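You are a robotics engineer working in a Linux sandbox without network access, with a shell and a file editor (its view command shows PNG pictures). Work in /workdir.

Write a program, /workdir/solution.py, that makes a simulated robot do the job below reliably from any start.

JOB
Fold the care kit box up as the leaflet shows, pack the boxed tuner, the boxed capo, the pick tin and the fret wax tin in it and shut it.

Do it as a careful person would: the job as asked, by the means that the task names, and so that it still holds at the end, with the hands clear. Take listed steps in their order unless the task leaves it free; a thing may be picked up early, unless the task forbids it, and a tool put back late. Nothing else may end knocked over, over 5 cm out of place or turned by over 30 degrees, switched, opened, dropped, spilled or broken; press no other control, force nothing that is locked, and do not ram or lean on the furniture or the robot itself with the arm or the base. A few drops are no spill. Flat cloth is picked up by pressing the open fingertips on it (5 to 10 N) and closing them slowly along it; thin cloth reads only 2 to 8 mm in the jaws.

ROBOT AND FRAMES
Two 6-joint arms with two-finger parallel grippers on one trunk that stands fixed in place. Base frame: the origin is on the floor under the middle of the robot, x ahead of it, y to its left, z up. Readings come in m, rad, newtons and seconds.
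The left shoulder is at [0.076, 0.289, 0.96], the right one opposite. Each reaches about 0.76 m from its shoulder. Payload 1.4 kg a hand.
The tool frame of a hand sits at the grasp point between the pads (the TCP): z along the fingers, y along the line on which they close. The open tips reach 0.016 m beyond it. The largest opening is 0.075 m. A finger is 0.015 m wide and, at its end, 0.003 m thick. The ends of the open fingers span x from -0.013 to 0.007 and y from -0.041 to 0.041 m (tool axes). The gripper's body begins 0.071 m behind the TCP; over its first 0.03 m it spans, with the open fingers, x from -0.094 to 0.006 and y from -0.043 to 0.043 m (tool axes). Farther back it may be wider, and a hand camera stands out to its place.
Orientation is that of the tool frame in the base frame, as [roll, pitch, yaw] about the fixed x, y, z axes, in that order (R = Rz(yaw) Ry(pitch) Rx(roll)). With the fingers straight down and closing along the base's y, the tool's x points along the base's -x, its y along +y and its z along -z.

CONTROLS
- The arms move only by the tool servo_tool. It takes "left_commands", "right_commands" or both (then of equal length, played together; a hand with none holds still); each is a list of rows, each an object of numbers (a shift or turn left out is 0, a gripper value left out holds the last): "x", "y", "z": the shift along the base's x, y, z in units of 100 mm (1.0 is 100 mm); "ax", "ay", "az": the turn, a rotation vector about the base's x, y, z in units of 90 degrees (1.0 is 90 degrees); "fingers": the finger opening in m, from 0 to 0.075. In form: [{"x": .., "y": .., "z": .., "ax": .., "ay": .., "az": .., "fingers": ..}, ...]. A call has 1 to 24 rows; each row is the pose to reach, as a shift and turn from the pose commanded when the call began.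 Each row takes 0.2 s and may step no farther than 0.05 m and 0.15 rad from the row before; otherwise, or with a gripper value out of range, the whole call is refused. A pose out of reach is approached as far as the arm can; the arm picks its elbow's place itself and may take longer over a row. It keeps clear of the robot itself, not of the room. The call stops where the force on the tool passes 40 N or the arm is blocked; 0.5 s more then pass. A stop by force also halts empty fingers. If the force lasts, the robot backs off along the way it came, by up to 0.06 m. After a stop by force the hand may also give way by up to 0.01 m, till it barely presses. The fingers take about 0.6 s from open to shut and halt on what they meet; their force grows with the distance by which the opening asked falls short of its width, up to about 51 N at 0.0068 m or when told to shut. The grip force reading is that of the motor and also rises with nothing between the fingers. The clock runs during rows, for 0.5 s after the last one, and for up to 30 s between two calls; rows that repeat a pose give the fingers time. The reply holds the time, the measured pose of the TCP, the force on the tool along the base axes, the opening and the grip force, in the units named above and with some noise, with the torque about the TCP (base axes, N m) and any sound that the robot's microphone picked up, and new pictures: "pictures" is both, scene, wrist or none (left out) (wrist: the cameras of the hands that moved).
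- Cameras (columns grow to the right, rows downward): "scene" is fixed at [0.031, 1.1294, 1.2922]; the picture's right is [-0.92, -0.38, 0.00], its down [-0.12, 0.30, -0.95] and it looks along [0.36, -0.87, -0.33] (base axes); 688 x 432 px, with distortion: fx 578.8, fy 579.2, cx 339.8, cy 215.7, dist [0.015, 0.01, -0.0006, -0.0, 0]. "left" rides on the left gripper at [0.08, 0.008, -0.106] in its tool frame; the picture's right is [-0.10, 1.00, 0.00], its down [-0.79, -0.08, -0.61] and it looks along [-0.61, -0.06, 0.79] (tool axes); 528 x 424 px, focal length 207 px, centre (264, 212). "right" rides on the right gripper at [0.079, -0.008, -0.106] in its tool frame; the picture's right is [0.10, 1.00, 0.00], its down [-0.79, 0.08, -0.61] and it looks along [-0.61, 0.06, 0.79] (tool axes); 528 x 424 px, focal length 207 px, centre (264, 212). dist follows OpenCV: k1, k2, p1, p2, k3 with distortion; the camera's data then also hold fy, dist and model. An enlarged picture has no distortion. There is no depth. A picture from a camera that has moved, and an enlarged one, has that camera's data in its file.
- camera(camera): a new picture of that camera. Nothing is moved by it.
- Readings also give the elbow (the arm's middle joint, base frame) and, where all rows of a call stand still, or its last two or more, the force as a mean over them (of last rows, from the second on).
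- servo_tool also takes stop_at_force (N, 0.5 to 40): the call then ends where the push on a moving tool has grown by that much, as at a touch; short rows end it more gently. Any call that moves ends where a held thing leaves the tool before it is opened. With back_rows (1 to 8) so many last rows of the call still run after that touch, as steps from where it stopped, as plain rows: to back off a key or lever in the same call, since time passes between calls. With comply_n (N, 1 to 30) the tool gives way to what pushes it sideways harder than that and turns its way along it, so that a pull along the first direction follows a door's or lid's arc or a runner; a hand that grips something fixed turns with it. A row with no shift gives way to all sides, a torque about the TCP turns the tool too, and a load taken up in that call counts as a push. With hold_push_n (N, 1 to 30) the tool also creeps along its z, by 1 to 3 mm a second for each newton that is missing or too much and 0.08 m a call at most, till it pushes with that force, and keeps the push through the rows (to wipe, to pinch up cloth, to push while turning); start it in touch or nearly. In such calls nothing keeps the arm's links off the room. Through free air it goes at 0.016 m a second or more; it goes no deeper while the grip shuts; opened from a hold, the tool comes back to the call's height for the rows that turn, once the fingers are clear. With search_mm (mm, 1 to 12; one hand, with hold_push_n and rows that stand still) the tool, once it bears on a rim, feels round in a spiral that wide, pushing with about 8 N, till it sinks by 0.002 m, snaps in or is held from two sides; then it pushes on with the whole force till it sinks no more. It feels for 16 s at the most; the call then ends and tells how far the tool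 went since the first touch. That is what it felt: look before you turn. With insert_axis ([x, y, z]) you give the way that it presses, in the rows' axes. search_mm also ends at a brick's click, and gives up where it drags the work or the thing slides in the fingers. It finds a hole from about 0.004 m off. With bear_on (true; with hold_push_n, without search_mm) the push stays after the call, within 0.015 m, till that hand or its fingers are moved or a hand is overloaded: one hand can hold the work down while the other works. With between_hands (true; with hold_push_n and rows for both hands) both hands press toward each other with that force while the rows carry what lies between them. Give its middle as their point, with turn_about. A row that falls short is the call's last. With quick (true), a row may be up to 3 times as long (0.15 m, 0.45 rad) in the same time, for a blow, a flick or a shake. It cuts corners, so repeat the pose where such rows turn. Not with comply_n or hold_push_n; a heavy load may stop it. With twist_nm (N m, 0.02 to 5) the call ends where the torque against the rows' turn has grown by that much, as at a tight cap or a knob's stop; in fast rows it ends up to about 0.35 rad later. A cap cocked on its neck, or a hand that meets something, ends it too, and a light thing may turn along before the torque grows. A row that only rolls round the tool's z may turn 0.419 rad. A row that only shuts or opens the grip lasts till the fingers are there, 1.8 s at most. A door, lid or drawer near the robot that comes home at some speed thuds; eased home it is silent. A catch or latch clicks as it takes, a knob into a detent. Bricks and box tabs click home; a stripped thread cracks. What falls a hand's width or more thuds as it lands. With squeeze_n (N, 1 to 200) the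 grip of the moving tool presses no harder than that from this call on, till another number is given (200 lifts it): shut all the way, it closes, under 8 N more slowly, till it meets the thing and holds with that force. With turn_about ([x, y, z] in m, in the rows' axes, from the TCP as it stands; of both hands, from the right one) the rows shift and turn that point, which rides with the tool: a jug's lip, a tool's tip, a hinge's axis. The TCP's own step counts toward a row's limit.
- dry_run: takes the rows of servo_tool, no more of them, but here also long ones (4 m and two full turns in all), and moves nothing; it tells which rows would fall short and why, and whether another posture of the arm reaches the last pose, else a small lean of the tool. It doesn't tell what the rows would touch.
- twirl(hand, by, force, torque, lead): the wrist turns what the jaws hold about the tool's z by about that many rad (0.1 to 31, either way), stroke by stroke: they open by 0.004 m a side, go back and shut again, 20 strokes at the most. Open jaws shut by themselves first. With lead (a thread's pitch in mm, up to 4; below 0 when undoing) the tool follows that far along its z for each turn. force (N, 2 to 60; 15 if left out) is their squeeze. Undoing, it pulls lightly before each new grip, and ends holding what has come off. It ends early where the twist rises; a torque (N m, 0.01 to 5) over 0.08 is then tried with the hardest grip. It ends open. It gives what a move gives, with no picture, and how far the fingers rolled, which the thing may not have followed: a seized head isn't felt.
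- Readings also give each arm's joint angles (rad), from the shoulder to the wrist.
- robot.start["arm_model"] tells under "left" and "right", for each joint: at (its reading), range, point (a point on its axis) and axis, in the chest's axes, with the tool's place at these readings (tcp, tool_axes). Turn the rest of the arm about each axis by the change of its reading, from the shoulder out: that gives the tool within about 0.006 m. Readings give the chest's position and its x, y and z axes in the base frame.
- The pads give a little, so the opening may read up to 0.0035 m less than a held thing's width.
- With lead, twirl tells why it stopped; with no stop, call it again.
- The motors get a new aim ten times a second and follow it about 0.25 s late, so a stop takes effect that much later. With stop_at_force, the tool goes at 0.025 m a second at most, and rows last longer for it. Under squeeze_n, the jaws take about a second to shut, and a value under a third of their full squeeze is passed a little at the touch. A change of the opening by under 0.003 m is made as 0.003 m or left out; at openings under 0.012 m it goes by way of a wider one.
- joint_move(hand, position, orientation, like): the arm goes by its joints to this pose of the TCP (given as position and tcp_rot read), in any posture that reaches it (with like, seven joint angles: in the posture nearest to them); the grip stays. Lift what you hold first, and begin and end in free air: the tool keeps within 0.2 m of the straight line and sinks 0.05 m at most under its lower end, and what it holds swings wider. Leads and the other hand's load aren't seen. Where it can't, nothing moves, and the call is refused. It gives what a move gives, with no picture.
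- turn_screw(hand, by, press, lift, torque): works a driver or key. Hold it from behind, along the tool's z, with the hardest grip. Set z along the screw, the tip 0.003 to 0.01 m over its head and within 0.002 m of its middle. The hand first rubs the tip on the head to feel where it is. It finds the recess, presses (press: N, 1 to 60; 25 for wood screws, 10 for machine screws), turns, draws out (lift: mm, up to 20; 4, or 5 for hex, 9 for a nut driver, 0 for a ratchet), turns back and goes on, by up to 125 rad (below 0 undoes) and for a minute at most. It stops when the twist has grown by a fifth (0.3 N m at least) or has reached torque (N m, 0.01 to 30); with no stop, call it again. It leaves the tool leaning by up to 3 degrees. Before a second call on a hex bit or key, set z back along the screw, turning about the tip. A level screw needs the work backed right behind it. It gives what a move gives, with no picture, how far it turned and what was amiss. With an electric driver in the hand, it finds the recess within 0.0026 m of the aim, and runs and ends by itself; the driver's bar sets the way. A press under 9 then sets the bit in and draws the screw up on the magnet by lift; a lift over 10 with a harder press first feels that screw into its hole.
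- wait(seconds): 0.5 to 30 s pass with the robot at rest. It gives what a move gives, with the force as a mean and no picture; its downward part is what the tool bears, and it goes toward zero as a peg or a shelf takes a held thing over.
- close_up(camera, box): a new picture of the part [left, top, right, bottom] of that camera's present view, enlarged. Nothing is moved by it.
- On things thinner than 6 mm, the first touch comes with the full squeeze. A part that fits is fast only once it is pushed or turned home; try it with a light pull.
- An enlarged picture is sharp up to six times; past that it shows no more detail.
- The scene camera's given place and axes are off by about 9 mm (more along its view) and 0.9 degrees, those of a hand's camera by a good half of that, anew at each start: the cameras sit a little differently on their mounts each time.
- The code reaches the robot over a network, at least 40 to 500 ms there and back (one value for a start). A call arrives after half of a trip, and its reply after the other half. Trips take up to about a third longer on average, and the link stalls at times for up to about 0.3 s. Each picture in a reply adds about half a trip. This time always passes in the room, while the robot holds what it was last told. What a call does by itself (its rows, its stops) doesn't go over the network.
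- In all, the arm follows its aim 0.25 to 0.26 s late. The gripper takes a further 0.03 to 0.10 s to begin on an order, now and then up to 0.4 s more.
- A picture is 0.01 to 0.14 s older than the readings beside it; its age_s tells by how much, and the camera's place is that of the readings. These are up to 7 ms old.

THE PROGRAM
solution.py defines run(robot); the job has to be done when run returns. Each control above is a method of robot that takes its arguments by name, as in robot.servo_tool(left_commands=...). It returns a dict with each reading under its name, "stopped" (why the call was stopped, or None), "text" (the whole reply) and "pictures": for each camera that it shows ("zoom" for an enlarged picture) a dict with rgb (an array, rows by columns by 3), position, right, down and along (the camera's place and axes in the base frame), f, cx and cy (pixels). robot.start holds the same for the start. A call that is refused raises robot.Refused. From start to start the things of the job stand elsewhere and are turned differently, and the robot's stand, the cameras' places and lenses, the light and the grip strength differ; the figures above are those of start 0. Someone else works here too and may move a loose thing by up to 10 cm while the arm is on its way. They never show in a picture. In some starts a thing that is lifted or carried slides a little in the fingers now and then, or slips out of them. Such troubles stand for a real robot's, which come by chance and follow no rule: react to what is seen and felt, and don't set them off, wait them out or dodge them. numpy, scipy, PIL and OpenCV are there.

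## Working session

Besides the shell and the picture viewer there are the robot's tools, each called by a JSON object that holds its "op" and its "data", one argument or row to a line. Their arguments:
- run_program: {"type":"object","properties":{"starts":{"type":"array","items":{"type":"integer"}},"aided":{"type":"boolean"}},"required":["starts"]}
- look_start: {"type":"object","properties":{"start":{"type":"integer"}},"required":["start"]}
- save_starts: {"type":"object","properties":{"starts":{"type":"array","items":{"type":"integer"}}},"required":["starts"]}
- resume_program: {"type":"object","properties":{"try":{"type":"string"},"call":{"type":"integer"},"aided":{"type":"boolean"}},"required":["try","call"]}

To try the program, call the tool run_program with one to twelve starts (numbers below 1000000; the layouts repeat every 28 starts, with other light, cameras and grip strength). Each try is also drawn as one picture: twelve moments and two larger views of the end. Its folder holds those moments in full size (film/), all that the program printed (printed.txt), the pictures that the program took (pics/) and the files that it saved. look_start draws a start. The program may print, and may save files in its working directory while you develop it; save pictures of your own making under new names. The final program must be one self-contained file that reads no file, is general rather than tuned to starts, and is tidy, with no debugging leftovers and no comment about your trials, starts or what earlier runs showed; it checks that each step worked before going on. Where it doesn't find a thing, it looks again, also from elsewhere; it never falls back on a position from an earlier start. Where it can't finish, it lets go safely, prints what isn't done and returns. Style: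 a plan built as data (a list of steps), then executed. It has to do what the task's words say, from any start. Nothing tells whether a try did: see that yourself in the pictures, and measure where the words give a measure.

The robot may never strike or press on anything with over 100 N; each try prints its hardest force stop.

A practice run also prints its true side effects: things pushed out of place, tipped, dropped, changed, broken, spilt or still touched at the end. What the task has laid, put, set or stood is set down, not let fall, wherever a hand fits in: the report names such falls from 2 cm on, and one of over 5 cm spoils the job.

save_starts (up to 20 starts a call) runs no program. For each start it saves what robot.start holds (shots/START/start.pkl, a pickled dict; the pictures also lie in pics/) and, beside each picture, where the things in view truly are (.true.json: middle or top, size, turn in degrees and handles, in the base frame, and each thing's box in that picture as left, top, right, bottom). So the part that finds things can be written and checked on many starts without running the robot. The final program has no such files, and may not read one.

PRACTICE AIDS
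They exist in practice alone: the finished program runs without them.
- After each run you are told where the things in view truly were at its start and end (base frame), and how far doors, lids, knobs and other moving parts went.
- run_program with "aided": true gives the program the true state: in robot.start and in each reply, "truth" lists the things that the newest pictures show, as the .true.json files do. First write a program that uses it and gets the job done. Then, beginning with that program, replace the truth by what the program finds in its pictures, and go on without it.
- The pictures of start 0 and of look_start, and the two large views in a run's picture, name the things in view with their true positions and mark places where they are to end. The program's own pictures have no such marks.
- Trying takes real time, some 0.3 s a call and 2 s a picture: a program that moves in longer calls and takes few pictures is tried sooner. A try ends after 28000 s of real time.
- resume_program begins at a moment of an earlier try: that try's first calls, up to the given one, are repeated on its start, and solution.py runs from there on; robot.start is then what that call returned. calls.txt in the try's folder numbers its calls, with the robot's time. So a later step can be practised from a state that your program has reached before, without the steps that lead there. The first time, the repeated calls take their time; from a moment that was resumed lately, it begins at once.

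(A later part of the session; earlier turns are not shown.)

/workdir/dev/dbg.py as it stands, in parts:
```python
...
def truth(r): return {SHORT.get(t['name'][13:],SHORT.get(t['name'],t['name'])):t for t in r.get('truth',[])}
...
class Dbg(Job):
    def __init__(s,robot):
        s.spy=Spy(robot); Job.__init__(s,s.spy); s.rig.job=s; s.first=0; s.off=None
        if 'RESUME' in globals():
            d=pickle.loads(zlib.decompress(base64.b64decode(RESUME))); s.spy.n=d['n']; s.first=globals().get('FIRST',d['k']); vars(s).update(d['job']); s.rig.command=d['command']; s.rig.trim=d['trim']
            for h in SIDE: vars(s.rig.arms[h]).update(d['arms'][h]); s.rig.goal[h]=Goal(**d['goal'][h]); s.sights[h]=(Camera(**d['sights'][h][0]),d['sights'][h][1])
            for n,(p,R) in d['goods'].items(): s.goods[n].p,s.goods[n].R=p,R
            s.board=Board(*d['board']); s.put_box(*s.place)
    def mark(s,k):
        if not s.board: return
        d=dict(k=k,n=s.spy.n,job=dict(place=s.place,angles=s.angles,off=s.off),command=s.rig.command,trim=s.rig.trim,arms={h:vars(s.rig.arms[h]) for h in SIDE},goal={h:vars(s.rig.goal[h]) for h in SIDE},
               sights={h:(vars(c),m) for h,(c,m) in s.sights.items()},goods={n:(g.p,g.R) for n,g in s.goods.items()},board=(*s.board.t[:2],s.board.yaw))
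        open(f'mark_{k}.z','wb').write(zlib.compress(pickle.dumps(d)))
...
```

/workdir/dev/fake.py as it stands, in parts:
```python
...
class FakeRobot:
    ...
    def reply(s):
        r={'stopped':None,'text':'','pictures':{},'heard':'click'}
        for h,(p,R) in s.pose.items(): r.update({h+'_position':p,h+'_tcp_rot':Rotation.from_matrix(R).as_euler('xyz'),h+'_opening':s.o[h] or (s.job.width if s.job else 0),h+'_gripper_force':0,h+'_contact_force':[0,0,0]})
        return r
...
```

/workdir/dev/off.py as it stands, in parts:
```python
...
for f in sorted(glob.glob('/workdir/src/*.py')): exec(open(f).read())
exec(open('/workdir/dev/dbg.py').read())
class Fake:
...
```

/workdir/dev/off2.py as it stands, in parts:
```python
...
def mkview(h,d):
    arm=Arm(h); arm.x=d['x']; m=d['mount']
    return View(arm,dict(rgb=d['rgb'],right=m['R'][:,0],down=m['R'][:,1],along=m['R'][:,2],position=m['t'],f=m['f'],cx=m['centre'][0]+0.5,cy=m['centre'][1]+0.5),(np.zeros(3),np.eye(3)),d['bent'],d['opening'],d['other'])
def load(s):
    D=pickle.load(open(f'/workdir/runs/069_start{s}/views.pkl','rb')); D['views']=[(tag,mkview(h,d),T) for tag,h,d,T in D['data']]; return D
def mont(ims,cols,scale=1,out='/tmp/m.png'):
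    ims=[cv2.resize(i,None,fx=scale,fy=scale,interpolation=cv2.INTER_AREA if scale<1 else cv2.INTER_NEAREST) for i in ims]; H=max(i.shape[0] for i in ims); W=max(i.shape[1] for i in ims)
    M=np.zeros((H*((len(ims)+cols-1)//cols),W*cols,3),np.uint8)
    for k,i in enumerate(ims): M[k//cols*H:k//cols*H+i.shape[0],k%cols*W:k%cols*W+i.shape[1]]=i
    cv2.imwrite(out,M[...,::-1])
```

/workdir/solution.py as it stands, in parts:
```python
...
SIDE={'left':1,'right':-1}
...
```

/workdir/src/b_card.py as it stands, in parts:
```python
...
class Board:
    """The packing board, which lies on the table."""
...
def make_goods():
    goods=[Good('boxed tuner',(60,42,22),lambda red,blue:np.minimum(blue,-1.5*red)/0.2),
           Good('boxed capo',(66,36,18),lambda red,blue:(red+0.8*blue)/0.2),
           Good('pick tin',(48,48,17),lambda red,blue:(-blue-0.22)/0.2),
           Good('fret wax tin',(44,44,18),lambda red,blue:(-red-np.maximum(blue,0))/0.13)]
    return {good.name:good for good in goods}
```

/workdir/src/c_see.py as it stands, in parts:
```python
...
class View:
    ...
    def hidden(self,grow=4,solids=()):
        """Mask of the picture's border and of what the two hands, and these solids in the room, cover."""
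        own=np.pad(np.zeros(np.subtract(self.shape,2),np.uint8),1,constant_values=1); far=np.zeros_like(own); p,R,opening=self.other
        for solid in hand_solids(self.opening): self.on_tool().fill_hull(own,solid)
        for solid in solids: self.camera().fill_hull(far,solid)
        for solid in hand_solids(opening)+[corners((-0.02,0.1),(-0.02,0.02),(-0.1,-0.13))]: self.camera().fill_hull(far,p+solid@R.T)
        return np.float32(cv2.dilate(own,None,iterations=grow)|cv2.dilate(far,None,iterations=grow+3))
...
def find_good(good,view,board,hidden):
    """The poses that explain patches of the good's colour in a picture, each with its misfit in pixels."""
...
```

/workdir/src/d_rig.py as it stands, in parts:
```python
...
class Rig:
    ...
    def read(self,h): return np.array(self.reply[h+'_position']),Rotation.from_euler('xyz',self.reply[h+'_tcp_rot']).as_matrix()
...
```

```bash
cd /workdir && ./sm 081; ls runs | tail -8; cat dev/off2.py
```

```text
== 081_start1 |0: . |1: s(25 err 8) s(25 err 8) s s |2: s s s s |3: . . |4: I=7/7 I=20/22 |5: N=7/8 N=23/25 |6: N=82/79 |7: |8: F=15/20 F=30/34 |9: F=77/79 |10: F=66/69,FF=85/82 |11: N=76/72,NF=84/83 |12: F=62/64,FB=66/66 F=71/68,FB=79/84 |13: N=74/72,NB=180/85!@297 |14: F=79/80 |15: N=78/79 |16: <>> 393 heard click, click> W=92/90,T=87/78,I=102/101 |17: . |18: NW=22/24 |19: NW=91/90 |20: |21: FW=23/25 |22: FW=96/94 |23: LF=23/24 |24: LF=67/62 |25: B=20/21 |26: B=44/43 |27: s(578 err 9) s(588 err 9) |28: s(591 err 8) s |29: s s |30: s s s s s <TROUBLE 636 Trouble('the fret wax tin does not stay in its place')> . s s s s s <TROUBLE 666 Trouble('the fret wax tin does not stay in its place')> . s s s s s <TROUBLE 696 Trouble('the fret wax tin does not stay in its place')> . s s s s s s(738 err 11) s(744 err 11) s s s(780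 err 22) s(787 err 12) <TROUBLE 787 Trouble('the fret wax tin does not stay in its place')> . s(800 err 11) s(806 err 11) s s(823 err 12) s(829 err 11) <TROUBLE 829 Trouble('the fret wax tin does not stay in its place')> . s(842 err 11) s(848 err 11) s(854 err 11) s(860 err 11) s <TROUBLE 871 Trouble('the fret wax tin does not stay in its place')>
== 081_start3 |0: . |1: s s s s(26 err 8) |2: s s s s |3: <f 63 r False want [  70. -370.   -0.] is [  69. -370.   -2.] [3. 3. 6.]> <f 63 l False want [  11. -153.   -0.] is [   4. -146.    2.] [ 4.  8. 21.]> . . |4: I=16/17 I=29/31 |5: N=16/17 N=26/27 |6: [5,2,0]N=81/80!@163 |7: |8: [5,0,0]F=14/21!@182 |9: [7,1,1]F=76/80!@204 <pose cheated> |10: F=69/72,FF=85/84 |11: N=75/73,NF=86/85 |12: [7,0,0]F=66/68,FB=85/85!@252 <pose cheated> |13: N=74/72,NB=180/86!@271 |14: [6,0,0]F=78/80!@283 |15: N=80/80 |16: [5,-1,0]W=51/53,T=33/34,I=79/79!@363 <TROUBLE 418 Trouble('stopped in row 2 (left hand): the force on the tool passed its limit at 40 N (the reading> W=52/20,N=81/66,NF=87/69!@426 <f 471 l False want [38. 73. 52.] is [37. 69. 29.] [-15.  -3.  31.]> W=24/20,T=17/35,I=101/83,NF=72/84!@480 <f 533 l False want [38. 70. 49.] is [37. 66. 25.] [-14.  -9.  33.]> W=24/16,T=6/31,I=63/75!@542 <f 594 l False want [36. 70. 49.] is [36. 67. 26.] [-15.  -9.  31.]> W=16/13,T=35/31,I=40/75,NF=84/74!@603
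== 081_start4 |0: . |1: s(25 err 10) s(25 err 8) s(25 err 8) s |2: s(27 err 12) s(39 err 10) s(41 err 11) s(51 err 12) |3: . |4: I=1/-0 I=9/10 I=18/20 |5: N=5/6 N=20/21 |6: N=84/79 |7: . |8: F=15/17 F=26/31 |9: [5,0,0]F=74/77!@236 |10: [6,1,0]F=65/67,FF=87/83!@250 |11: N=77/74,NF=81/78 |12: F=61/62,FB=65/66 F=64/65,FB=83/84 |13: N=76/73,NB=80/82 |14: [5,-1,0]F=75/77!@327 |15: N=82/80 |16: <>> 402 heard click, click> [5,-2,0]W=82/90,T=90/79,I=99/100!@413 |17: T=91/79!@428 FF=83/90!@443 |18: NW=20/21 |19: NW=97/95 |20: . |21: FW=24/26 |22: FW=90/93 |23: LF=23/26 |24: LF=56/58 |25: B=21/20 |26: B=44/42 |27: s(617 err 11) s(621 err 11) s(625 err 11) s(629 err 12) s(633 err 10) <TROUBLE 633 Trouble('the boxed tuner does not stay in its place')> . s(644 err 11) s(648 err 11) s(652 err 11) s(656 err 11) s(660 err 10) <TROUBLE 660 Trouble('the boxed tuner does not stay in its place')> . s(671 err 11) s(675 err 11) s(679 err 11) s(683 err 11) s(687 err 11) <TROUBLE 687 Trouble('the boxed tuner does not stay in its place')> . s(698 err 10) s(702 err 11) s(706 err 11) s(710 err 11) s(714 err 11) <TROUBLE 714 Trouble('the boxed tuner does not stay in its place')> . s(726 err 11) s(730 err 11) s(734 err 11) s(738 err 11) s(742 err 10) <TROUBLE 742 Trouble('the boxed tuner does not stay in its place')> FF=83/90!@749 s(754 err 10) s(758 err 11) s(762 err 11) s(766 err 11) s(770 err 11) <TROUBLE 770 Trouble('the boxed tuner does not stay in its place')> . s(783 err 11) s(787 err 11) s(791 err 10) s(795 err 11) s(799 err 11) <TROUBLE 799 Trouble('the boxed tuner does not stay in its place')>
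== 081_start6 |0: . |1: s s s s |2: s s s s s s s s s |3: . . |4: I=14/16 I=28/31 |5: N=13/14 N=21/24 |6: N=84/79 |7: . |8: F=16/18 F=23/27 |9: F=74/77 |10: F=66/69,FF=87/86 |11: N=76/73,NF=84/82 |12: F=60/62,FB=65/65 F=64/65,FB=80/83 |13: N=75/72,NB=81/85 |14: F=76/78 |15: N=81/80 |16: <>> 406 heard click, click> W=92/90,T=87/80,I=102/99 |17: [16,2,-3]F=96/89!@430 <pose cheated> . |18: NW=14/16 NW=28/30 |19: NW=96/94 |20: <f 506 r False want [ -83. -193.   -0.] is [ -73. -192.    0.] [ 5. -3.  9.]> <f 506 l False want [-72.  31.  -0.] is [-52.  25.   3.] [ 9.  1. 20.]> [-21,3,-1].!@513 <pose cheated> <f 522 r False want [ -27. -200.   -0.] is [ -18. -199.    1.] [ 4. -0.  5.]> <f 522 l False want [-29.  25.  -0.] is [-17.  21.   2.] [ 6.  2. 20.]> T=66/80!@529 |21: <TROUBLE 538 Trouble('stopped in row 2 (right hand): the force on the tool passed its limit at 40 N (the readin> FW=-1/0 [-2,-5,0]FW=24/26!@561 |22: FW=12/12 FW=11/11 FW=11/10 FW=10/10 FW=9/10
077_start0
078_start0
079_start0
080_start0
081_start1
081_start3
081_start4
081_start6
import pickle,glob,sys,time
exec(''.join(open(f).read() for f in sorted(glob.glob('/workdir/src/*.py'))))
np.set_printoptions(precision=4,suppress=True,linewidth=200)
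def mkview(h,d):
    arm=Arm(h); arm.x=d['x']; m=d['mount']
    return View(arm,dict(rgb=d['rgb'],right=m['R'][:,0],down=m['R'][:,1],along=m['R'][:,2],position=m['t'],f=m['f'],cx=m['centre'][0]+0.5,cy=m['centre'][1]+0.5),(np.zeros(3),np.eye(3)),d['bent'],d['opening'],d['other'])
def load(s):
    D=pickle.load(open(f'/workdir/runs/069_start{s}/views.pkl','rb')); D['views']=[(tag,mkview(h,d),T) for tag,h,d,T in D['data']]; return D
def mont(ims,cols,scale=1,out='/tmp/m.png'):
    ims=[cv2.resize(i,None,fx=scale,fy=scale,interpolation=cv2.INTER_AREA if scale<1 else cv2.INTER_NEAREST) for i in ims]; H=max(i.shape[0] for i in ims); W=max(i.shape[1] for i in ims)
    M=np.zeros((H*((len(ims)+cols-1)//cols),W*cols,3),np.uint8)
    for k,i in enumerate(ims): M[k//cols*H:k//cols*H+i.shape[0],k%cols*W:k%cols*W+i.shape[1]]=i
    cv2.imwrite(out,M[...,::-1])
```

```bash
cd /workdir && grep -v '^    #' runs/081_start1/log.txt | sed -n '/^27 /,/ 670 /p' | cut -c1-170 | head -40; echo; grep -v '^    #' runs/081_start4/log.txt | grep spot | head -24 | cut -c1-170
```

```text
27 pack the boxed tuner call 576 941s
  578 spot boxed tuner True [460. 461. 764.] box [ 89.4 424.    7.8] tilt 0 [ 9. -8. -0.] 0
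  588 spot boxed tuner True [368.  56. 764.] box [-32.   26.3   7.9] tilt 0 [ 9. -4. -3.] 0
28 pack the boxed capo call 588 957s
  591 spot boxed capo True [277. 430. 762.] box [-96.  405.8   6. ] tilt 0 [ 8. -6.  0.] 0
  602 spot boxed capo True [439.  61. 762.] box [39.1 26.4  6.1] tilt 0 [ 6. -7. -3.] 0
29 pack the pick tin call 602 973s
  605 spot pick tin True [ 480. -361.  749.] box [  48.7 -397.8   -7.4] tilt 0 [-0. -4.  1.] 0
  616 spot pick tin True [370.  -4. 762.] box [-34.4 -33.3   5.6] tilt 0 [ 4.  0. -2.] 0
30 pack the fret wax tin call 616 989s
  618 spot fret wax tin False
  620 spot fret wax tin True [ 400. -359.  749.] box [ -30.8 -390.2   -7. ] tilt 0 [ 2. -2. -0.] 0
  622 spot fret wax tin False
  624 spot fret wax tin True [ 400. -359.  749.] box [ -30.6 -390.    -7. ] tilt 0 [ 2. -2. -0.] 0
  626 spot fret wax tin False
  628 spot fret wax tin True [ 400. -360.  749.] box [ -30.6 -390.7   -7.1] tilt 0 [ 2. -3. -0.] 0
  630 spot fret wax tin False
  632 spot fret wax tin True [ 400. -360.  749.] box [ -31.1 -391.    -7. ] tilt 0 [ 2. -3. -0.] 0
  634 spot fret wax tin False
  636 spot fret wax tin True [ 400. -360.  749.] box [ -30.9 -390.7   -7.1] tilt 0 [ 2. -3. -0.] 0
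  TROUBLE 636 Trouble('the fret wax tin does not stay in its place')
  645 measure True [-1, 0, 0] [400.0, 33.0, 4.0] 
  648 spot fret wax tin False
  650 spot fret wax tin True [ 400. -360.  749.] box [ -25.6 -392.2   -7. ] tilt 0 [ 2. -3. -0.] 0
  652 spot fret wax tin False
  654 spot fret wax tin True [ 400. -360.  749.] box [ -25.5 -392.6   -7. ] tilt 0 [ 2. -3. -0.] 0
  656 spot fret wax tin False
  658 spot fret wax tin True [ 400. -360.  749.] box [ -25.8 -392.4   -7.1] tilt 0 [ 2. -3. -0.] 0
  660 spot fret wax tin False
  662 spot fret wax tin True [ 400. -360.  749.] box [ -25.5 -392.5   -7.1] tilt 0 [ 2. -3. -0.] 0
  664 spot fret wax tin False
  666 spot fret wax tin True [ 399. -360.  749.] box [ -26.3 -391.7   -7.1] tilt 0 [ 1. -3. -0.] 0
  TROUBLE 666 Trouble('the fret wax tin does not stay in its place')
  675 measure True [0, -1, 0] [401.0, 32.0, 4.0] 
  678 spot fret wax tin False
  680 spot fret wax tin True [ 399. -360.  749.] box [ -26.4 -390.9   -7. ] tilt 0 [ 1. -3. -0.] 0
  682 spot fret wax tin False
  684 spot fret wax tin True [ 400. -360.  749.] box [ -25.8 -391.3   -7. ] tilt 0 [ 2. -3. -0.] 0
  686 spot fret wax tin False
  688 spot fret wax tin True [ 400. -360.  749.] box [ -25.5 -391.    -7. ] tilt 0 [ 2. -3. -0.] 0

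  25 spot boxed tuner False
  25 spot boxed tuner True [531. 227. 764.] box [ 39.8 218.8   8. ] tilt 0 [-10.   2.  -0.] 0
  25 spot boxed capo False
  25 spot boxed capo True [367. 203. 762.] box [-124.7  198.7    6. ] tilt 0 [-8. -3.  0.] 0
  25 spot pick tin True [ 465. -444.  757.] box [ -41.1 -450.2    0.8] tilt 22 [-8.  1. -0.] 23
  25 spot fret wax tin True [ 570. -449.  749.] box [  64.1 -457.1   -7. ] tilt 0 [-2.  1. -7.] 20
  27 spot boxed tuner True [529. 226. 764.] box [ 38.2 218.1   7.9] tilt 0 [-12.   1.  -0.] 0
  37 spot boxed tuner False
  39 spot boxed tuner True [402. 402. 751.] box [-84.9 397.2  -5.1] tilt 0 [-10.   1.  -0.] 0
  41 spot boxed capo True [364. 206. 762.] box [-127.   201.7    6.1] tilt 0 [-11.  -0.   0.] 0
  51 spot boxed capo True [501. 450. 749.] box [ 15.4 443.4  -7.1] tilt 0 [-12.   2.  -0.] 0
  615 spot boxed tuner False
  617 spot boxed tuner True [401. 403. 751.] box [-38.6 383.8  -5.1] tilt 0 [-11.   2.  -0.] 0
  619 spot boxed tuner False
  621 spot boxed tuner True [401. 403. 751.] box [-38.6 384.1  -5.1] tilt 0 [-11.   2.  -0.] 0
  623 spot boxed tuner False
  625 spot boxed tuner True [401. 403. 751.] box [-38.8 384.1  -5.1] tilt 0 [-11.   2.  -0.] 0
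  627 spot boxed tuner False
  629 spot boxed tuner True [400. 403. 751.] box [-39.7 383.7  -5.1] tilt 0 [-12.   2.  -0.] 0
  631 spot boxed tuner False
  633 spot boxed tuner True [402. 403. 751.] box [-38.  384.3  -5.1] tilt 0 [-10.   2.  -0.] 0
  642 spot boxed tuner False
  644 spot boxed tuner True [401. 402. 751.] box [-35.4 384.6  -5.1] tilt 0 [-11.   1.  -0.] 0
  646 spot boxed tuner False
```

```bash
cd /workdir && cat > /tmp/a.py <<'E'
exec(open('/workdir/dev/off2.py').read())
ims=[]
for f in ['081_start1/keep_618_spot*','081_start4/keep_615_spot*','081_start4/keep_037_spot*','081_start1/keep_620_spot*']:
    D=pickle.load(open(glob.glob('/workdir/runs/'+f)[0],'rb')); d=D['views'][0]; v=mkview(d['h'],d); v.arm.board_tint=d['tint']
    g=make_goods()[D['name']]; b=Board(*D['board'])
    colour=g.colour(*np.moveaxis(v.tint-v.arm.board_tint,2,0))
    im=v.rgb.copy(); hid=v.hidden(4)>0
    print(f,[(round(a,2),p.round(3)) for a,p,R in find_good(g,v,b,v.hidden(4))],D['T'][D['name']]['centre'])
    m=im.copy(); m[colour>1]=(255,0,255); m[hid]=m[hid]//2
    ims+=[im,m]
mont(ims,4,0.75)
E
python3 /tmp/a.py
```

```text
081_start1/keep_618_spot* [(np.float64(1.76), array([ 0.402, -0.36 ,  0.749]))] [0.398, -0.357, 0.749]
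081_start4/keep_615_spot* [(np.float64(1.83), array([0.402, 0.406, 0.751]))] [0.412, 0.401, 0.751]
081_start4/keep_037_spot* [(np.float64(1.86), array([0.403, 0.406, 0.751]))] [0.412, 0.401, 0.751]
081_start1/keep_620_spot* [(np.float64(1.23), array([ 0.4  , -0.359,  0.749]))] [0.398, -0.357, 0.749]
```

View /tmp/m.png

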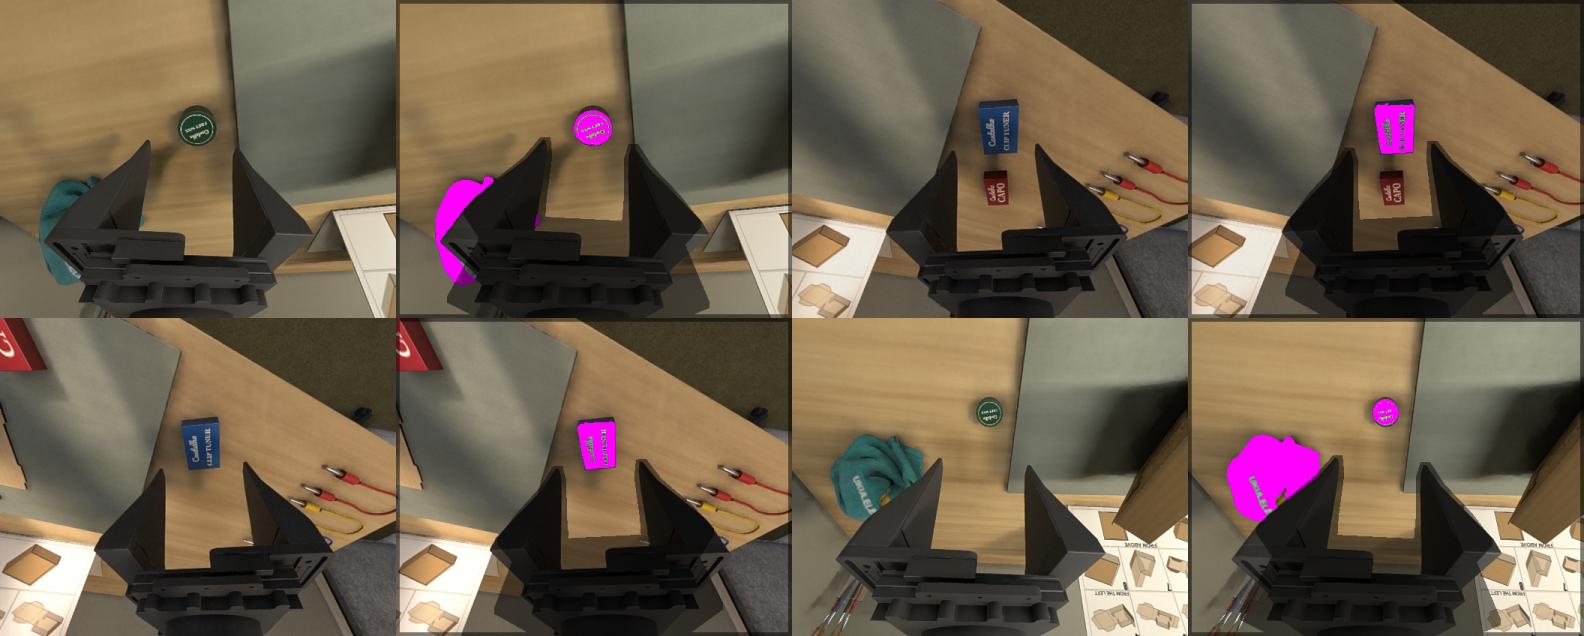

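```bash
cd /workdir && sed -n '/^16 roll/,/ 364 /p' runs/081_start3/log.txt | grep -v '^    # ' | cut -c1-170; echo; sed -n '/^16 roll/,/^17 /p' runs/081_start1/log.txt | grep -v '^    # ' | cut -c1-170
```

```text
16 roll the front wall over call 296 519s
  299 confirm [-1.1, 0.2, -0.5] [3, 3, 0]
    #f 305 l True want [-20. 133.  40.] is [-21. 132.  39.] [ 1.  5. -2.]
    #f 306 l True want [-20. 121.  54.] is [-21. 120.  53.] [ 4.  4. -3.]
    #f 307 l True want [-20. 103.  66.] is [-22. 104.  66.] [-0.  3. -3.]
    #f 309 l True want [-20.  82.  72.] is [-20.  81.  74.] [-4.  2.  3.]
    #f 310 l True want [-20.  63.  70.] is [-19.  62.  70.] [-4.  3.  4.]
    #f 311 l True want [-19.  57.  62.] is [-19.  57.  62.] [-3.  2.  4.]
    #f 312 l True want [-19.  53.  52.] is [-19.  54.  54.] [-2.  2. 10.]
    #f 317 l True want [-19.  52.  50.] is [-20.  52.  49.] [-3.  1.  9.]
    #f 320 l True want [-19.  51.  48.] is [-21.  49.  47.] [-0. -3. -0.]
    #f 323 l True want [-19.  50.  46.] is [-19.  51.  46.] [-4. -2.  4.]
    #f 325 l True want [-19.  50.  41.] is [-18.  51.  42.] [-2. -6.  7.]
    #f 326 l True want [-19.  51.  33.] is [-18.  53.  35.] [-2. -7.  9.]
    #f 327 l True want [-19.  53.  28.] is [-18.  54.  28.] [-3. -6.  4.]
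    #f 331 l True want [37. 79. 56.] is [40. 77. 55.] [-1. -3.  2.]
    #f 335 l True want [37. 79. 54.] is [39. 76. 52.] [-3. -6.  8.]
    #f 336 l True want [37. 79. 54.] is [37. 76. 51.] [ -1. -10.  13.]
    #f 340 l True want [37. 78. 54.] is [38. 75. 50.] [ -4. -11.  20.]
    #f 344 l True want [37. 77. 53.] is [41. 74. 50.] [ -4. -12.  21.]
    #f 348 l True want [37. 75. 52.] is [41. 72. 49.] [ 3. -7. 12.]
    #f 352 l True want [38. 73. 50.] is [41. 70. 49.] [  8. -12.  10.]
    #f 353 l True want [38. 71. 49.] is [38. 70. 50.] [  7. -14.  11.]
    #f 355 l True want [38. 70. 48.] is [40. 69. 49.] [  2. -10.  14.]
  363 measure True [5, -1, 0] W=51/53 T=33/34 I=79/79 [373.0, 77.0, -1.0] 

16 roll the front wall over call 320 551s
  323 confirm [0.6, -0.0, 0.0] [-1, -1, 0]
    #f 329 l True want [-21. 134.  40.] is [-24. 134.  40.] [ 1.  5. -2.]
    #f 331 l True want [-21. 121.  54.] is [-23. 120.  55.] [ 0.  3. -1.]
    #f 332 l True want [-21. 104.  66.] is [-21. 105.  66.] [-1.  3. -1.]
    #f 335 l True want [-21.  82.  72.] is [-19.  82.  72.] [-2.  3.  2.]
    #f 336 l True want [-21.  63.  70.] is [-20.  62.  70.] [-4.  3.  3.]
    #f 339 l True want [-21.  57.  62.] is [-19.  56.  61.] [ 2. -1.  7.]
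    #f 340 l True want [-21.  54.  52.] is [-20.  54.  55.] [ 1.  0. 15.]
    #f 349 l True want [-21.  52.  50.] is [-21.  55.  49.] [-4.  2.  5.]
    #f 352 l True want [-21.  51.  48.] is [-22.  50.  47.] [-2. -1.  1.]
    #f 353 l True want [-21.  51.  46.] is [-23.  49.  46.] [ 3. -6.  2.]
    #f 354 l True want [-21.  50.  41.] is [-23.  50.  42.] [-0. -5.  4.]
    #f 357 l True want [-21.  51.  33.] is [-21.  54.  34.] [-3. -5.  7.]
    #f 361 l True want [-21.  53.  28.] is [-18.  56.  28.] [-2. -4.  6.]
    #f 365 l True want [36. 79. 56.] is [39. 75. 52.] [ 2. -4.  3.]
    #f 369 l True want [36. 79. 54.] is [40. 75. 52.] [ 2. -9.  9.]
    #f 373 l True want [36. 79. 54.] is [38. 75. 50.] [  4. -12.  13.]
    #f 377 l True want [36. 78. 54.] is [39. 75. 50.] [  5. -13.  16.]
    #f 381 l True want [36. 77. 53.] is [39. 73. 49.] [  5. -12.  17.]
    #f 382 l True want [36. 75. 52.] is [37. 75. 49.] [  5. -14.  20.]
    #f 383 l True want [36. 73. 50.] is [38. 74. 49.] [  5. -13.  20.]
    #f 387 l True want [36. 71. 49.] is [37. 71. 46.] [  6. -10.  17.]
    #f 391 l True want [36. 70. 48.] is [39. 68. 45.] [ 4. -6. 15.]
  >> 393 heard click, click
  399 measure True [0, -1, 0] W=92/90 T=87/78 I=102/101 [387.0, 48.0, 5.0] 
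17 slide the box out call 399 654s
```

```bash
cd /workdir && for s in 1 3 4 6; do echo "== $s"; grep ' confirm ' runs/081_start$s/log.txt | awk '{$2="";printf "%s;", $0}' | sed 's/  */ /g; s/, /,/g'; echo; done
```

```text
== 1
53 [0.1,-0.3,0.1] [0,0,0];68 [0.0,0.3,-0.0] [-1,0,1];83 [0.4,-2.5,0.0] [-1,-1,0];98 [-0.4,-1.6,0.1] [-1,-2,0];112 [-0.3,-0.1,0.1] [-1,0,0];126 [-0.5,-1.2,-0.1] [-2,-1,0];140 [0.6,-1.3,0.0] [-1,-1,0];161 [1.6,-0.9,-0.1] [1,1,0];179 [2.0,1.4,0.3] [1,1,1];198 [1.2,0.1,0.2] [2,0,0];218 [-0.8,-0.8,-0.2] [2,1,0];234 [-0.2,0.2,-0.2] [3,-2,0];250 [0.5,-0.6,0.1] [-2,0,0];266 [-2.2,-2.9,0.1] [0,-2,0];283 [-1.4,-0.5,-0.8] [2,1,-1];300 [4.7,-0.4,-0.0] [3,-2,0];310 [-3.5,-0.7,0.3] [-1,-2,0];323 [0.6,-0.0,0.0] [-1,-1,0];401 [0.7,0.9,0.1] [1,0,0];417 [-0.5,1.8,0.5] [-1,-2,1];431 [1.0,0.0,0.4] [-3,0,0];460 [1.3,0.6,-0.4] [-1,-2,0];479 [-1.8,0.8,0.3] [-1,-1,0];506 [1.0,-1.3,-0.2] [0,-2,0];520 [-0.1,2.8,0.1] [-2,-1,0];544 [-0.9,1.1,-0.4] [-3,-2,0];562 [-1.2,0.5,0.6] [-1,-2,1];
== 3
56 [0.9,0.6,-0.0] [1,1,0];71 [1.1,2.8,0.2] [4,2,0];86 [1.1,0.2,0.2] [4,1,0];101 [-0.0,-1.0,0.0] [4,0,1];115 [-0.6,0.8,-0.0] [4,1,0];129 [-0.6,-1.2,-0.2] [3,2,0];143 [0.2,-1.0,-0.1] [4,1,0];165 [0.6,-0.9,-0.2] [5,1,0];185 [2.2,-2.1,0.3] [7,-2,0];206 [4.1,-1.0,0.5] [4,-1,1];220 [0.5,0.6,0.3] [4,1,1];236 [1.4,-1.2,-0.4] [4,-1,1];256 [2.2,-0.3,0.4] [2,0,0];274 [5.3,0.2,-0.3] [8,1,1];286 [-3.6,-0.2,0.3] [2,0,0];299 [-1.1,0.2,-0.5] [3,3,0];365 [1.1,-0.5,-0.5] [6,-1,-1];428 [-1.2,2.5,-0.1] [3,4,1];483 [-0.1,1.3,0.4] [4,3,1];545 [1.2,0.4,0.2] [4,3,0];
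== 4
54 [3.1,-2.2,-0.2] [3,-2,0];72 [1.3,-0.2,-0.1] [0,0,0];86 [0.0,-1.2,0.1] [2,2,0];100 [0.6,-0.5,0.1] [3,2,1];114 [-1.8,-2.8,-0.1] [0,-1,0];128 [-1.1,-2.5,-0.1] [-1,-2,1];142 [-1.1,-1.4,0.1] [-1,0,0];162 [-2.2,0.2,0.1] [-2,1,1];178 [3.9,3.7,-0.1] [2,2,1];196 [1.7,0.1,0.1] [3,-1,0];215 [-0.5,0.5,0.4] [3,0,0];238 [-1.0,0.2,0.2] [4,0,0];253 [2.5,3.4,0.2] [8,4,0];268 [4.2,-1.5,-0.5] [6,-1,-1];285 [1.2,-2.1,-0.2] [5,-2,0];303 [2.8,0.4,-0.4] [6,-1,0];319 [3.4,-2.4,-0.7] [2,-1,0];329 [-4.7,-2.1,0.1] [1,-3,0];339 [0.3,2.1,-0.2] [0,1,1];415 [-1.9,0.3,0.3] [3,-2,0];430 [0.9,0.1,-0.1] [2,1,0];446 [-0.3,-0.6,-0.1] [0,-2,0];460 [1.3,-0.9,-0.0] [2,-2,0];485 [2.0,1.9,0.0] [3,-1,1];502 [0.1,-1.3,-0.3] [1,-1,0];517 [1.2,-0.4,-0.4] [3,-4,0];542 [0.8,-0.0,0.3] [2,-2,0];556 [0.9,1.4,-0.4] [3,-3,0];579 [-1.1,0.3,0.7] [1,-2,0];596 [-0.1,-3.0,-0.3] [0,-5,-1];
== 6
83 [0.4,-0.4,-0.0] [0,0,0];98 [1.4,2.4,0.1] [1,2,0];113 [0.5,-2.3,0.0] [0,-1,-1];128 [-0.4,-1.9,-0.0] [1,-1,0];142 [-0.1,0.7,-0.1] [1,0,-1];158 [0.9,-0.8,0.0] [1,0,-1];171 [0.0,-2.0,-0.1] [1,0,-1];190 [-2.1,0.1,0.1] [-2,2,0];205 [4.6,1.4,-0.5] [3,1,-1];222 [1.9,0.6,-0.2] [4,-1,-1];239 [2.6,0.2,0.2] [4,-1,-1];265 [-1.2,-0.2,0.0] [2,0,0];279 [0.9,0.2,0.6] [3,2,0];295 [2.1,-2.8,-0.5] [4,-2,-1];311 [-1.4,-1.9,0.0] [2,-2,-1];326 [0.5,0.8,-0.2] [2,1,-1];341 [3.8,1.5,-0.5] [5,4,0];352 [-1.6,-1.8,0.3] [-1,-2,0];362 [0.2,-1.4,-0.0] [2,-2,0];416 [-0.7,1.3,0.2] [0,1,0];433 [-0.7,1.2,0.3] [-1,1,0];449 [0.6,-2.4,0.3] [1,-1,-1];462 [1.8,-1.0,-0.2] [1,-2,0];476 [1.6,-1.0,-0.1] [1,-3,0];500 [0.8,-1.8,0.5] [-1,-2,1];516 [-0.1,1.3,-0.4] [0,1,0];532 [1.3,-4.2,-0.2] [2,-2,-1];548 [0.9,1.5,0.1] [0,-3,0];564 [2.1,0.1,-0.5] [0,-4,-1];589 [1.3,0.1,-0.0] [1,-3,0];602 [1.3,1.0,-0.5] [0,-3,0];615 [1.5,0.6,-0.5] [-1,-3,0];629 [0.2,-1.3,-0.4] [0,-4,-1];
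```

```bash
cd /workdir && cat > mk <<'E'
#!/bin/bash
# mk "python line" [try step[:extra python]]...: build the development solution.py; with try and step, the program's state before that step is put in
cd /workdir; cat src/*.py dev/dbg.py > solution.py; echo "$1" >> solution.py; shift
if [ -n "$1" ]; then python3 - "$@" >> solution.py <<'P'
import sys,glob,pickle,base64,zlib
out=[]
for t,k in zip(sys.argv[1::2],sys.argv[2::2]):
    k,_,extra=k.partition(':'); f=glob.glob(f'runs/{t}*/mark_{k}.z')[0]; b=open(f,'rb').read()
    sys.stderr.write(f"resume {f.split('/')[1]} call {pickle.loads(zlib.decompress(b))['n']}\n"); out.append((base64.b64encode(b).decode(),extra))
print('RESUME=',repr(out))
P
fi
E
python3 - <<'E'
import re
p='/workdir/dev/dbg.py'; s=open(p).read()
s=s.replace("d=pickle.loads(zlib.decompress(base64.b64decode(RESUME))); s.spy.n=d['n']",
"d,extra=min(((pickle.loads(zlib.decompress(base64.b64decode(b))),e) for b,e in RESUME),key=lambda c:abs(c[0].get('clock',0)-robot.start['clock'])*('clock' in c[0])+sum(np.linalg.norm(c[0]['command'][h][0]-robot.start[h+'_position']) for h in SIDE)+0.3*np.linalg.norm(c[0]['job']['place'][:2]-truth(robot.start).get('box',{'centre':c[0]['job']['place']})['centre'][:2])); exec(extra,globals()); s.spy.n=d['n']")
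s=s.replace("d=dict(k=k,n=s.spy.n,","d=dict(k=k,n=s.spy.n,clock=s.rig.reply['clock'],")
open(p,'w').write(s)
E
./mk "CHEAT=True" 081_start3 "16:STOP=17;FWATCH='W T I N F NF FF';PLAN[16]=PLAN[16]._replace(tries=1)" 081_start6 "22:STOP=23;FWATCH='FW L B';WATCH=('FW L B',2);PLAN[22]=PLAN[22]._replace(tries=1)"
```

```text
resume 081_start3 call 296
resume 081_start6 call 561
```

{"op": "resume_program", "data": {
  "try": "081_start3",
  "call": 296,
  "aided": true
}}

```text
start 3: the program ran to its end; ended at 907 s after 12 calls; force stops 1, the hardest at 40 N; side effects: none; picture: runs/082_start3/film.png
truly, at the start (base frame, m): care kit box middle [0.392, 0.229, 0.754], turned 166.0 degrees; boxed tuner middle [0.483, 0.494, 0.764], turned -18.0 degrees; care kit box inside top [0.392, 0.227, 0.756], turned 166.0 degrees; boxed capo middle [0.207, 0.461, 0.762], turned 57.0 degrees; pick tin middle [0.43, -0.187, 0.761], turned -108.0 degrees; fret wax tin middle [0.479, -0.267, 0.762], turned 76.0 degrees; care kit box right front ear middle [0.31, 0.355, 0.754], turned to -0.0 degrees (shut 90.0, open 0.0); care kit box right side middle [0.285, 0.256, 0.754], turned to -0.0 degrees (shut 90.0, open 0.0); care kit box front wall middle [0.417, 0.326, 0.754], turned to -0.0 degrees (shut 90.0, open 0.0); care kit box wall top middle [0.424, 0.353, 0.754], turned to 0.0 degrees (shut 90.0, open 0.0); care kit box right back ear middle [0.26, 0.159, 0.754], turned to 0.0 degrees (shut 90.0, open 0.0); care kit box inner wall middle [0.43, 0.379, 0.754], turned to 0.0 degrees (shut 90.0, open 0.0); care kit box back wall middle [0.367, 0.131, 0.754], turned to -0.0 degrees (shut 90.0, open 0.0); packing board middle [0.359, 0.115, 0.746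], turned -89.0 degrees; care kit box left front ear middle [0.524, 0.301, 0.754], turned to -0.0 degrees (shut 90.0, open 0.0); care kit box left side middle [0.499, 0.201, 0.754], turned to -0.0 degrees (shut 90.0, open 0.0)
truly, at the end (base frame, m): care kit box middle [0.373, 0.063, 0.754], turned 180.0 degrees; boxed tuner middle [0.483, 0.494, 0.764], turned -18.0 degrees; care kit box inside top [0.373, 0.061, 0.756], turned 180.0 degrees; boxed capo middle [0.207, 0.461, 0.762], turned 57.0 degrees; pick tin middle [0.435, -0.336, 0.748], turned -124.0 degrees; fret wax tin middle [0.354, -0.333, 0.749], turned 76.0 degrees; care kit box inner wall middle [0.373, 0.215, 0.767], turned to 30.9 degrees (shut 90.0, open 0.0); care kit box lid flap middle [0.372, -0.224, 0.755], turned to 0.1 degrees (shut 90.0, open 0.0); care kit box wall top middle [0.373, 0.191, 0.755], turned to 0.5 degrees (shut 90.0, open 0.0); care kit box front wall middle [0.373, 0.164, 0.755], turned to 0.0 degrees (shut 90.0, open 0.0); care kit box right front ear middle [0.311, 0.139, 0.783], turned to 85.2 degrees (shut 90.0, open 0.0); teal t-shirt middle [0.558, -0.531, 0.772], its own corners (two of the hem, then the upper outer ends) [[0.479, -0.535, 0.741], [0.551, -0.527, 0.741], [0.607, -0.629, 0.741], [0.503, -0.454, 0.741]], the middle of its top edge [0.642, -0.553, 0.745], 20% lying open; care kit box left front ear middle [0.435, 0.14, 0.783], turned to 83.4 degrees (shut 90.0, open 0.0); care kit box lid middle [0.373, -0.133, 0.754], turned to -0.0 degrees (shut 90.0, open 0.0); care kit box right lid wing middle [0.272, -0.136, 0.755], turned to 0.3 degrees (shut 90.0, open 0.0); care kit box left lid wing middle [0.473, -0.136, 0.755], turned to 0.2 degrees (shut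 90.0, open 0.0)
truly, parts that move: care kit box right front ear turns from 90 (shut) to 0 (open) degrees: -0 at the start, -1.3 to 144.3 on the way, 85.2 at the end; care kit box right side turns from 90 (shut) to 0 (open) degrees: -0 at the start, -0 to 134.5 on the way, 79.9 at the end; care kit box front wall turns from 90 (shut) to 0 (open) degrees: -0 at the start, -0.3 to 0.3 on the way, 0 at the end; care kit box wall top turns from 90 (shut) to 0 (open) degrees: 0 at the start, -0.3 to 6.1 on the way, 0.5 at the end; care kit box right back ear turns from 90 (shut) to 0 (open) degrees: 0 at the start, -0.7 to 145.2 on the way, 85.9 at the end; care kit box inner wall turns from 90 (shut) to 0 (open) degrees: 0 at the start, -0.1 to 63 on the way, 30.9 at the end; care kit box back wall turns from 90 (shut) to 0 (open) degrees: -0 at the start, -0.2 to 0.3 on the way, -0 at the end; care kit box left front ear turns from 90 (shut) to 0 (open) degrees: -0 at the start, -1.3 to 141.3 on the way, 83.4 at the end
roll the front wall over: stopped in row 10 (left hand): the force on the tool passed its limit at 40 N (the readings are from after the stop); the commanded pose is now the measured one
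FAILED 16 roll the front wall over
steps 16 calls 304 12s []
```

{"op": "resume_program", "data": {
  "try": "081_start6",
  "call": 561,
  "aided": true
}}

```text
start 6: the program ran to its end; ended at 1497 s after 70 calls; force stops 1, the hardest at 40 N; side effects: none; picture: runs/083_start6/film.png
truly, at the start (base frame, m): care kit box middle [0.482, 0.173, 0.754], turned -180.0 degrees; boxed tuner middle [0.607, 0.393, 0.764], turned 104.0 degrees; care kit box inside top [0.482, 0.171, 0.756], turned -180.0 degrees; boxed capo middle [0.357, 0.394, 0.762], turned 31.0 degrees; pick tin middle [0.365, -0.225, 0.761], turned -85.0 degrees; fret wax tin middle [0.614, -0.212, 0.762], turned -57.0 degrees; care kit box right lid wing middle [0.384, -0.027, 0.754], turned to 0.0 degrees (shut 90.0, open 0.0); care kit box right back ear middle [0.373, 0.072, 0.754], turned to 0.0 degrees (shut 90.0, open 0.0); care kit box right front ear middle [0.371, 0.274, 0.754], turned to -0.0 degrees (shut 90.0, open 0.0); care kit box right side middle [0.372, 0.172, 0.754], turned to 0.0 degrees (shut 90.0, open 0.0); care kit box lid middle [0.484, -0.024, 0.754], turned to 0.0 degrees (shut 90.0, open 0.0); care kit box lid flap middle [0.485, -0.115, 0.754], turned to 0.0 degrees (shut 90.0, open 0.0); care kit box back wall middle [0.483, 0.072, 0.754], turned to -0.0 degrees (shut 90.0, open 0.0); care kit box front wall middle [0.482, 0.273, 0.754], turned to -0.0 degrees (shut 90.0, open 0.0); care kit box wall top middle [0.481, 0.301, 0.754], turned to -0.0 degrees (shut 90.0, open 0.0); care kit box inner wall middle [0.481, 0.328, 0.754], turned to 0.0 degrees (shut 90.0, open 0.0)
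truly, at the end (base frame, m): care kit box middle [0.405, 0.056, 0.754], turned 178.0 degrees; boxed tuner middle [0.476, 0.464, 0.764], turned -150.0 degrees; care kit box inside top [0.404, 0.054, 0.756], turned 178.0 degrees; boxed capo middle [0.356, 0.469, 0.762], turned 30.0 degrees; pick tin middle [0.435, -0.328, 0.748], turned -100.0 degrees; fret wax tin middle [0.357, -0.327, 0.749], turned -72.0 degrees; care kit box lid flap middle [0.396, -0.231, 0.755], turned to 0.3 degrees (shut 90.0, open 0.0); care kit box right lid wing middle [0.318, -0.141, 0.773], turned to 94.0 degrees (shut 90.0, open 0.0); care kit box wall top middle [0.407, 0.129, 0.803], turned to 79.9 degrees (shut 90.0, open 0.0); care kit box lid middle [0.398, -0.14, 0.754], turned to -0.0 degrees (shut 90.0, open 0.0); care kit box front wall middle [0.407, 0.133, 0.779], turned to 89.5 degrees (shut 90.0, open 0.0); care kit box inner wall middle [0.407, 0.126, 0.78], turned to 99.1 degrees (shut 90.0, open 0.0); care kit box left lid wing middle [0.498, -0.146, 0.758], turned to 10.8 degrees (shut 90.0, open 0.0); teal t-shirt middle [0.658, -0.53, 0.772], its own corners (two of the hem, then the upper outer ends) [[0.579, -0.535, 0.741], [0.651, -0.526, 0.741], [0.708, -0.629, 0.741], [0.603, -0.454, 0.741]], the middle of its top edge [0.742, -0.553, 0.745], 20% lying open; packing board middle [0.483, 0.126, 0.746], turned -90.0 degrees; red plug middle [0.325, 0.763, 0.747], turned 13.0 degrees
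truly, parts that move: care kit box right lid wing turns from 90 (shut) to 0 (open) degrees: 0 at the start, 0 to 158.8 on the way, 94 at the end; care kit box right back ear turns from 90 (shut) to 0 (open) degrees: 0 at the start, -0.4 to 143.2 on the way, 84 at the end; care kit box right front ear turns from 90 (shut) to 0 (open) degrees: -0 at the start, -1.3 to 139.6 on the way, 89.6 at the end; care kit box right side turns from 90 (shut) to 0 (open) degrees: 0 at the start, 0 to 134.2 on the way, 88.7 at the end; care kit box lid turns from 90 (shut) to 0 (open) degrees: 0 at the start, -0.2 to 1.4 on the way, -0 at the end; care kit box lid flap turns from 90 (shut) to 0 (open) degrees: 0 at the start, 0 to 0.3 on the way, 0.3 at the end; care kit box back wall turns from 90 (shut) to 0 (open) degrees: -0 at the start, -1.8 to 0.3 on the way, 0 at the end; care kit box front wall turns from 90 (shut) to 0 (open) degrees: -0 at the start, -0.5 to 90.6 on the way, 89.5 at the end
FAILED 22 fold the far wing up
steps 22 calls 621 69s []
```

```bash
cd /workdir && cut -c1-200 runs/082_start3/log.txt; sed -n '/^16 roll/,/ 305 /p' runs/081_start3/log.txt | cut -c1-200; grep -v '^    #' runs/083_start6/log.txt | cut -c1-170
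```

```text
16 roll the front wall over call 296 0s
    # 297 servo r20 [335, -424, 950] F[2, -1, -1] o74  
    # 298 servo l13 [352, 265, 819] F[-1, 0, 2] o0  
    # 299 servo l2 [352, 265, 818] F[0, 0, 3] o0  
  299 confirm [-1.0, 0.4, -0.5] [3, 3, 0]
    # 300 servo r24 [366, 35, 777] F[0, 0, 3] o0  
    # 301 servo r1 [368, 37, 778] F[1, 0, 2] o0  
    # 302 servo r6 [367, 37, 767] F[-1, -2, 18] o0  
    # 303 servo r2 [365, 35, 763] F[-4, -7, 26] o0  
    # 304 servo l16 [350, 248, 772] F[-3, -2, 2] o0 stopped in row 10 (left hand): the force on the tool passed its limit at 40 N (the readings are from after the stop); the commanded pose is now the 
  TROUBLE 304 Trouble('stopped in row 10 (left hand): the force on the tool passed its limit at 40 N (the readings are from after the stop); the commanded pose is now the measured one')
    # 305 servo l10 [352, 262, 844] F[1, 0, -3] o10  
    # 306 servo r11 [384, 69, 879] F[1, 0, -3] o10  
    # 307 servo l13 [340, 420, 945] F[0, -2, -2] o75  
    # 308 servo r20 [350, -388, 979] F[0, -1, -2] o74  
16 roll the front wall over call 296 519s
    # 297 servo r20 [335, -424, 951] F[-2, 1, -2] o74  
    # 298 servo l13 [352, 265, 818] F[0, 1, 1] o0  
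    # 299 servo l2 [352, 265, 818] F[0, -1, 1] o0  
  299 confirm [-1.1, 0.2, -0.5] [3, 3, 0]
    # 300 servo r24 [366, 36, 778] F[0, 0, 1] o0  
    # 301 servo r1 [368, 37, 778] F[-1, 0, 1] o0  
    # 302 servo r6 [367, 37, 767] F[-2, -3, 17] o0  
    # 303 servo r2 [365, 36, 764] F[-4, -6, 26] o0  
    # 304 servo l16 [353, 208, 809] F[1, 3, -2] o0  
    # 305 servo l2 [353, 202, 811] F[1, 5, -2] o0  
22 fold the far wing up call 561 0s
  564 confirm [2.2, 0.2, -0.5] [0, -4, -1]
   w 567 l FW=26 L=0 B=-0 want [ -31. -140.   -0.] is [ -27. -146.    7.] [-4.  4. 23.] [406.  58.]
   w 569 l FW=26 L=0 B=-0 want [ -31. -140.   -0.] is [ -26. -145.    6.] [-4.  4. 26.] [406.  57.]
   w 571 r FW=-0 L=0 B=-0 want [ 121. -214.    1.] is [ 115. -212.   -1.] [ 6. -0.  6.] [406.  57.]
   w 573 r FW=9 L=0 B=-0 want [ 115. -214.   12.] is [  97. -214.    0.] [ 5. -1. -1.] [406.  57.]
   w 575 r FW=12 L=0 B=-0 want [ 106. -214.   20.] is [  88. -215.   12.] [ 5.  1. -3.] [406.  56.]
   w 577 r FW=12 L=0 B=-0 want [  95. -214.   25.] is [  73. -216.   16.] [ 4. -0. -1.] [406.  56.]
   w 579 r FW=12 L=0 B=-0 want [  89. -214.   26.] is [  64. -216.   16.] [ 2. -0. -2.] [407.  56.]
   f 584 r True FW=12 L=0 B=-0 want [  83. -214.   26.] is [  67. -216.   17.] [-5.  0.  2.] [407.  55.] 178.0
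   f 588 r True FW=12 L=0 B=-0 want [  77. -214.   26.] is [  76. -215.   26.] [ 5. -0. -2.] [407.  55.] 178.0
   f 590 r True FW=12 L=0 B=-0 want [  71. -214.   24.] is [  69. -215.   22.] [ 5. -1. -3.] [408.  55.] 178.0
   f 592 r True FW=12 L=0 B=-0 want [  66. -214.   20.] is [  64. -216.   18.] [ 2. -0. -2.] [408.  55.] 178.0
   f 594 r True FW=12 L=0 B=-0 want [  62. -214.   16.] is [  60. -217.   12.] [ 4. -0. -2.] [408.  54.] 178.0
   f 598 r True FW=12 L=0 B=-0 want [  59. -214.   11.] is [  60. -216.   10.] [ 4. -1. -2.] [408.  54.] 178.0
  606 measure True [-1, -2, -1] T=68/80 FW=11/12 [409.0, 52.0, -2.0] WRONG
  608 confirm [1.0, 0.0, -0.0] [0, -2, -1]
   w 612 r FW=3 L=-0 B=-0 want [  80. -215.   -1.] is [  77. -216.   -2.] [-2.  3. 24.] [409.  55.]
   w 614 r FW=3 L=-0 B=-0 want [  80. -215.   -1.] is [  76. -218.   -3.] [-5.  2. 27.] [409.  54.]
  621 measure True [-1, -5, 0] FW=11/11 [406.0, 50.0, -1.0] 
   w 623 l FW=11 L=-0 B=0 want [-73. 368. 176.] is [-74. 367. 176.] [-0.  0.  0.] [405.  56.]
   w 625 l FW=11 L=-0 B=0 want [-73. 368. 196.] is [-73. 368. 193.] [-1. -1. -2.] [405.  56.]
   w 627 r FW=11 L=-0 B=0 want [  98. -211.   78.] is [  92. -213.   73.] [-5. -0. -1.] [405.  56.]
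   w 629 r FW=11 L=-0 B=0 want [  99. -219.  108.] is [  91. -221.   97.] [-0.  0. -3.] [405.  56.]
```

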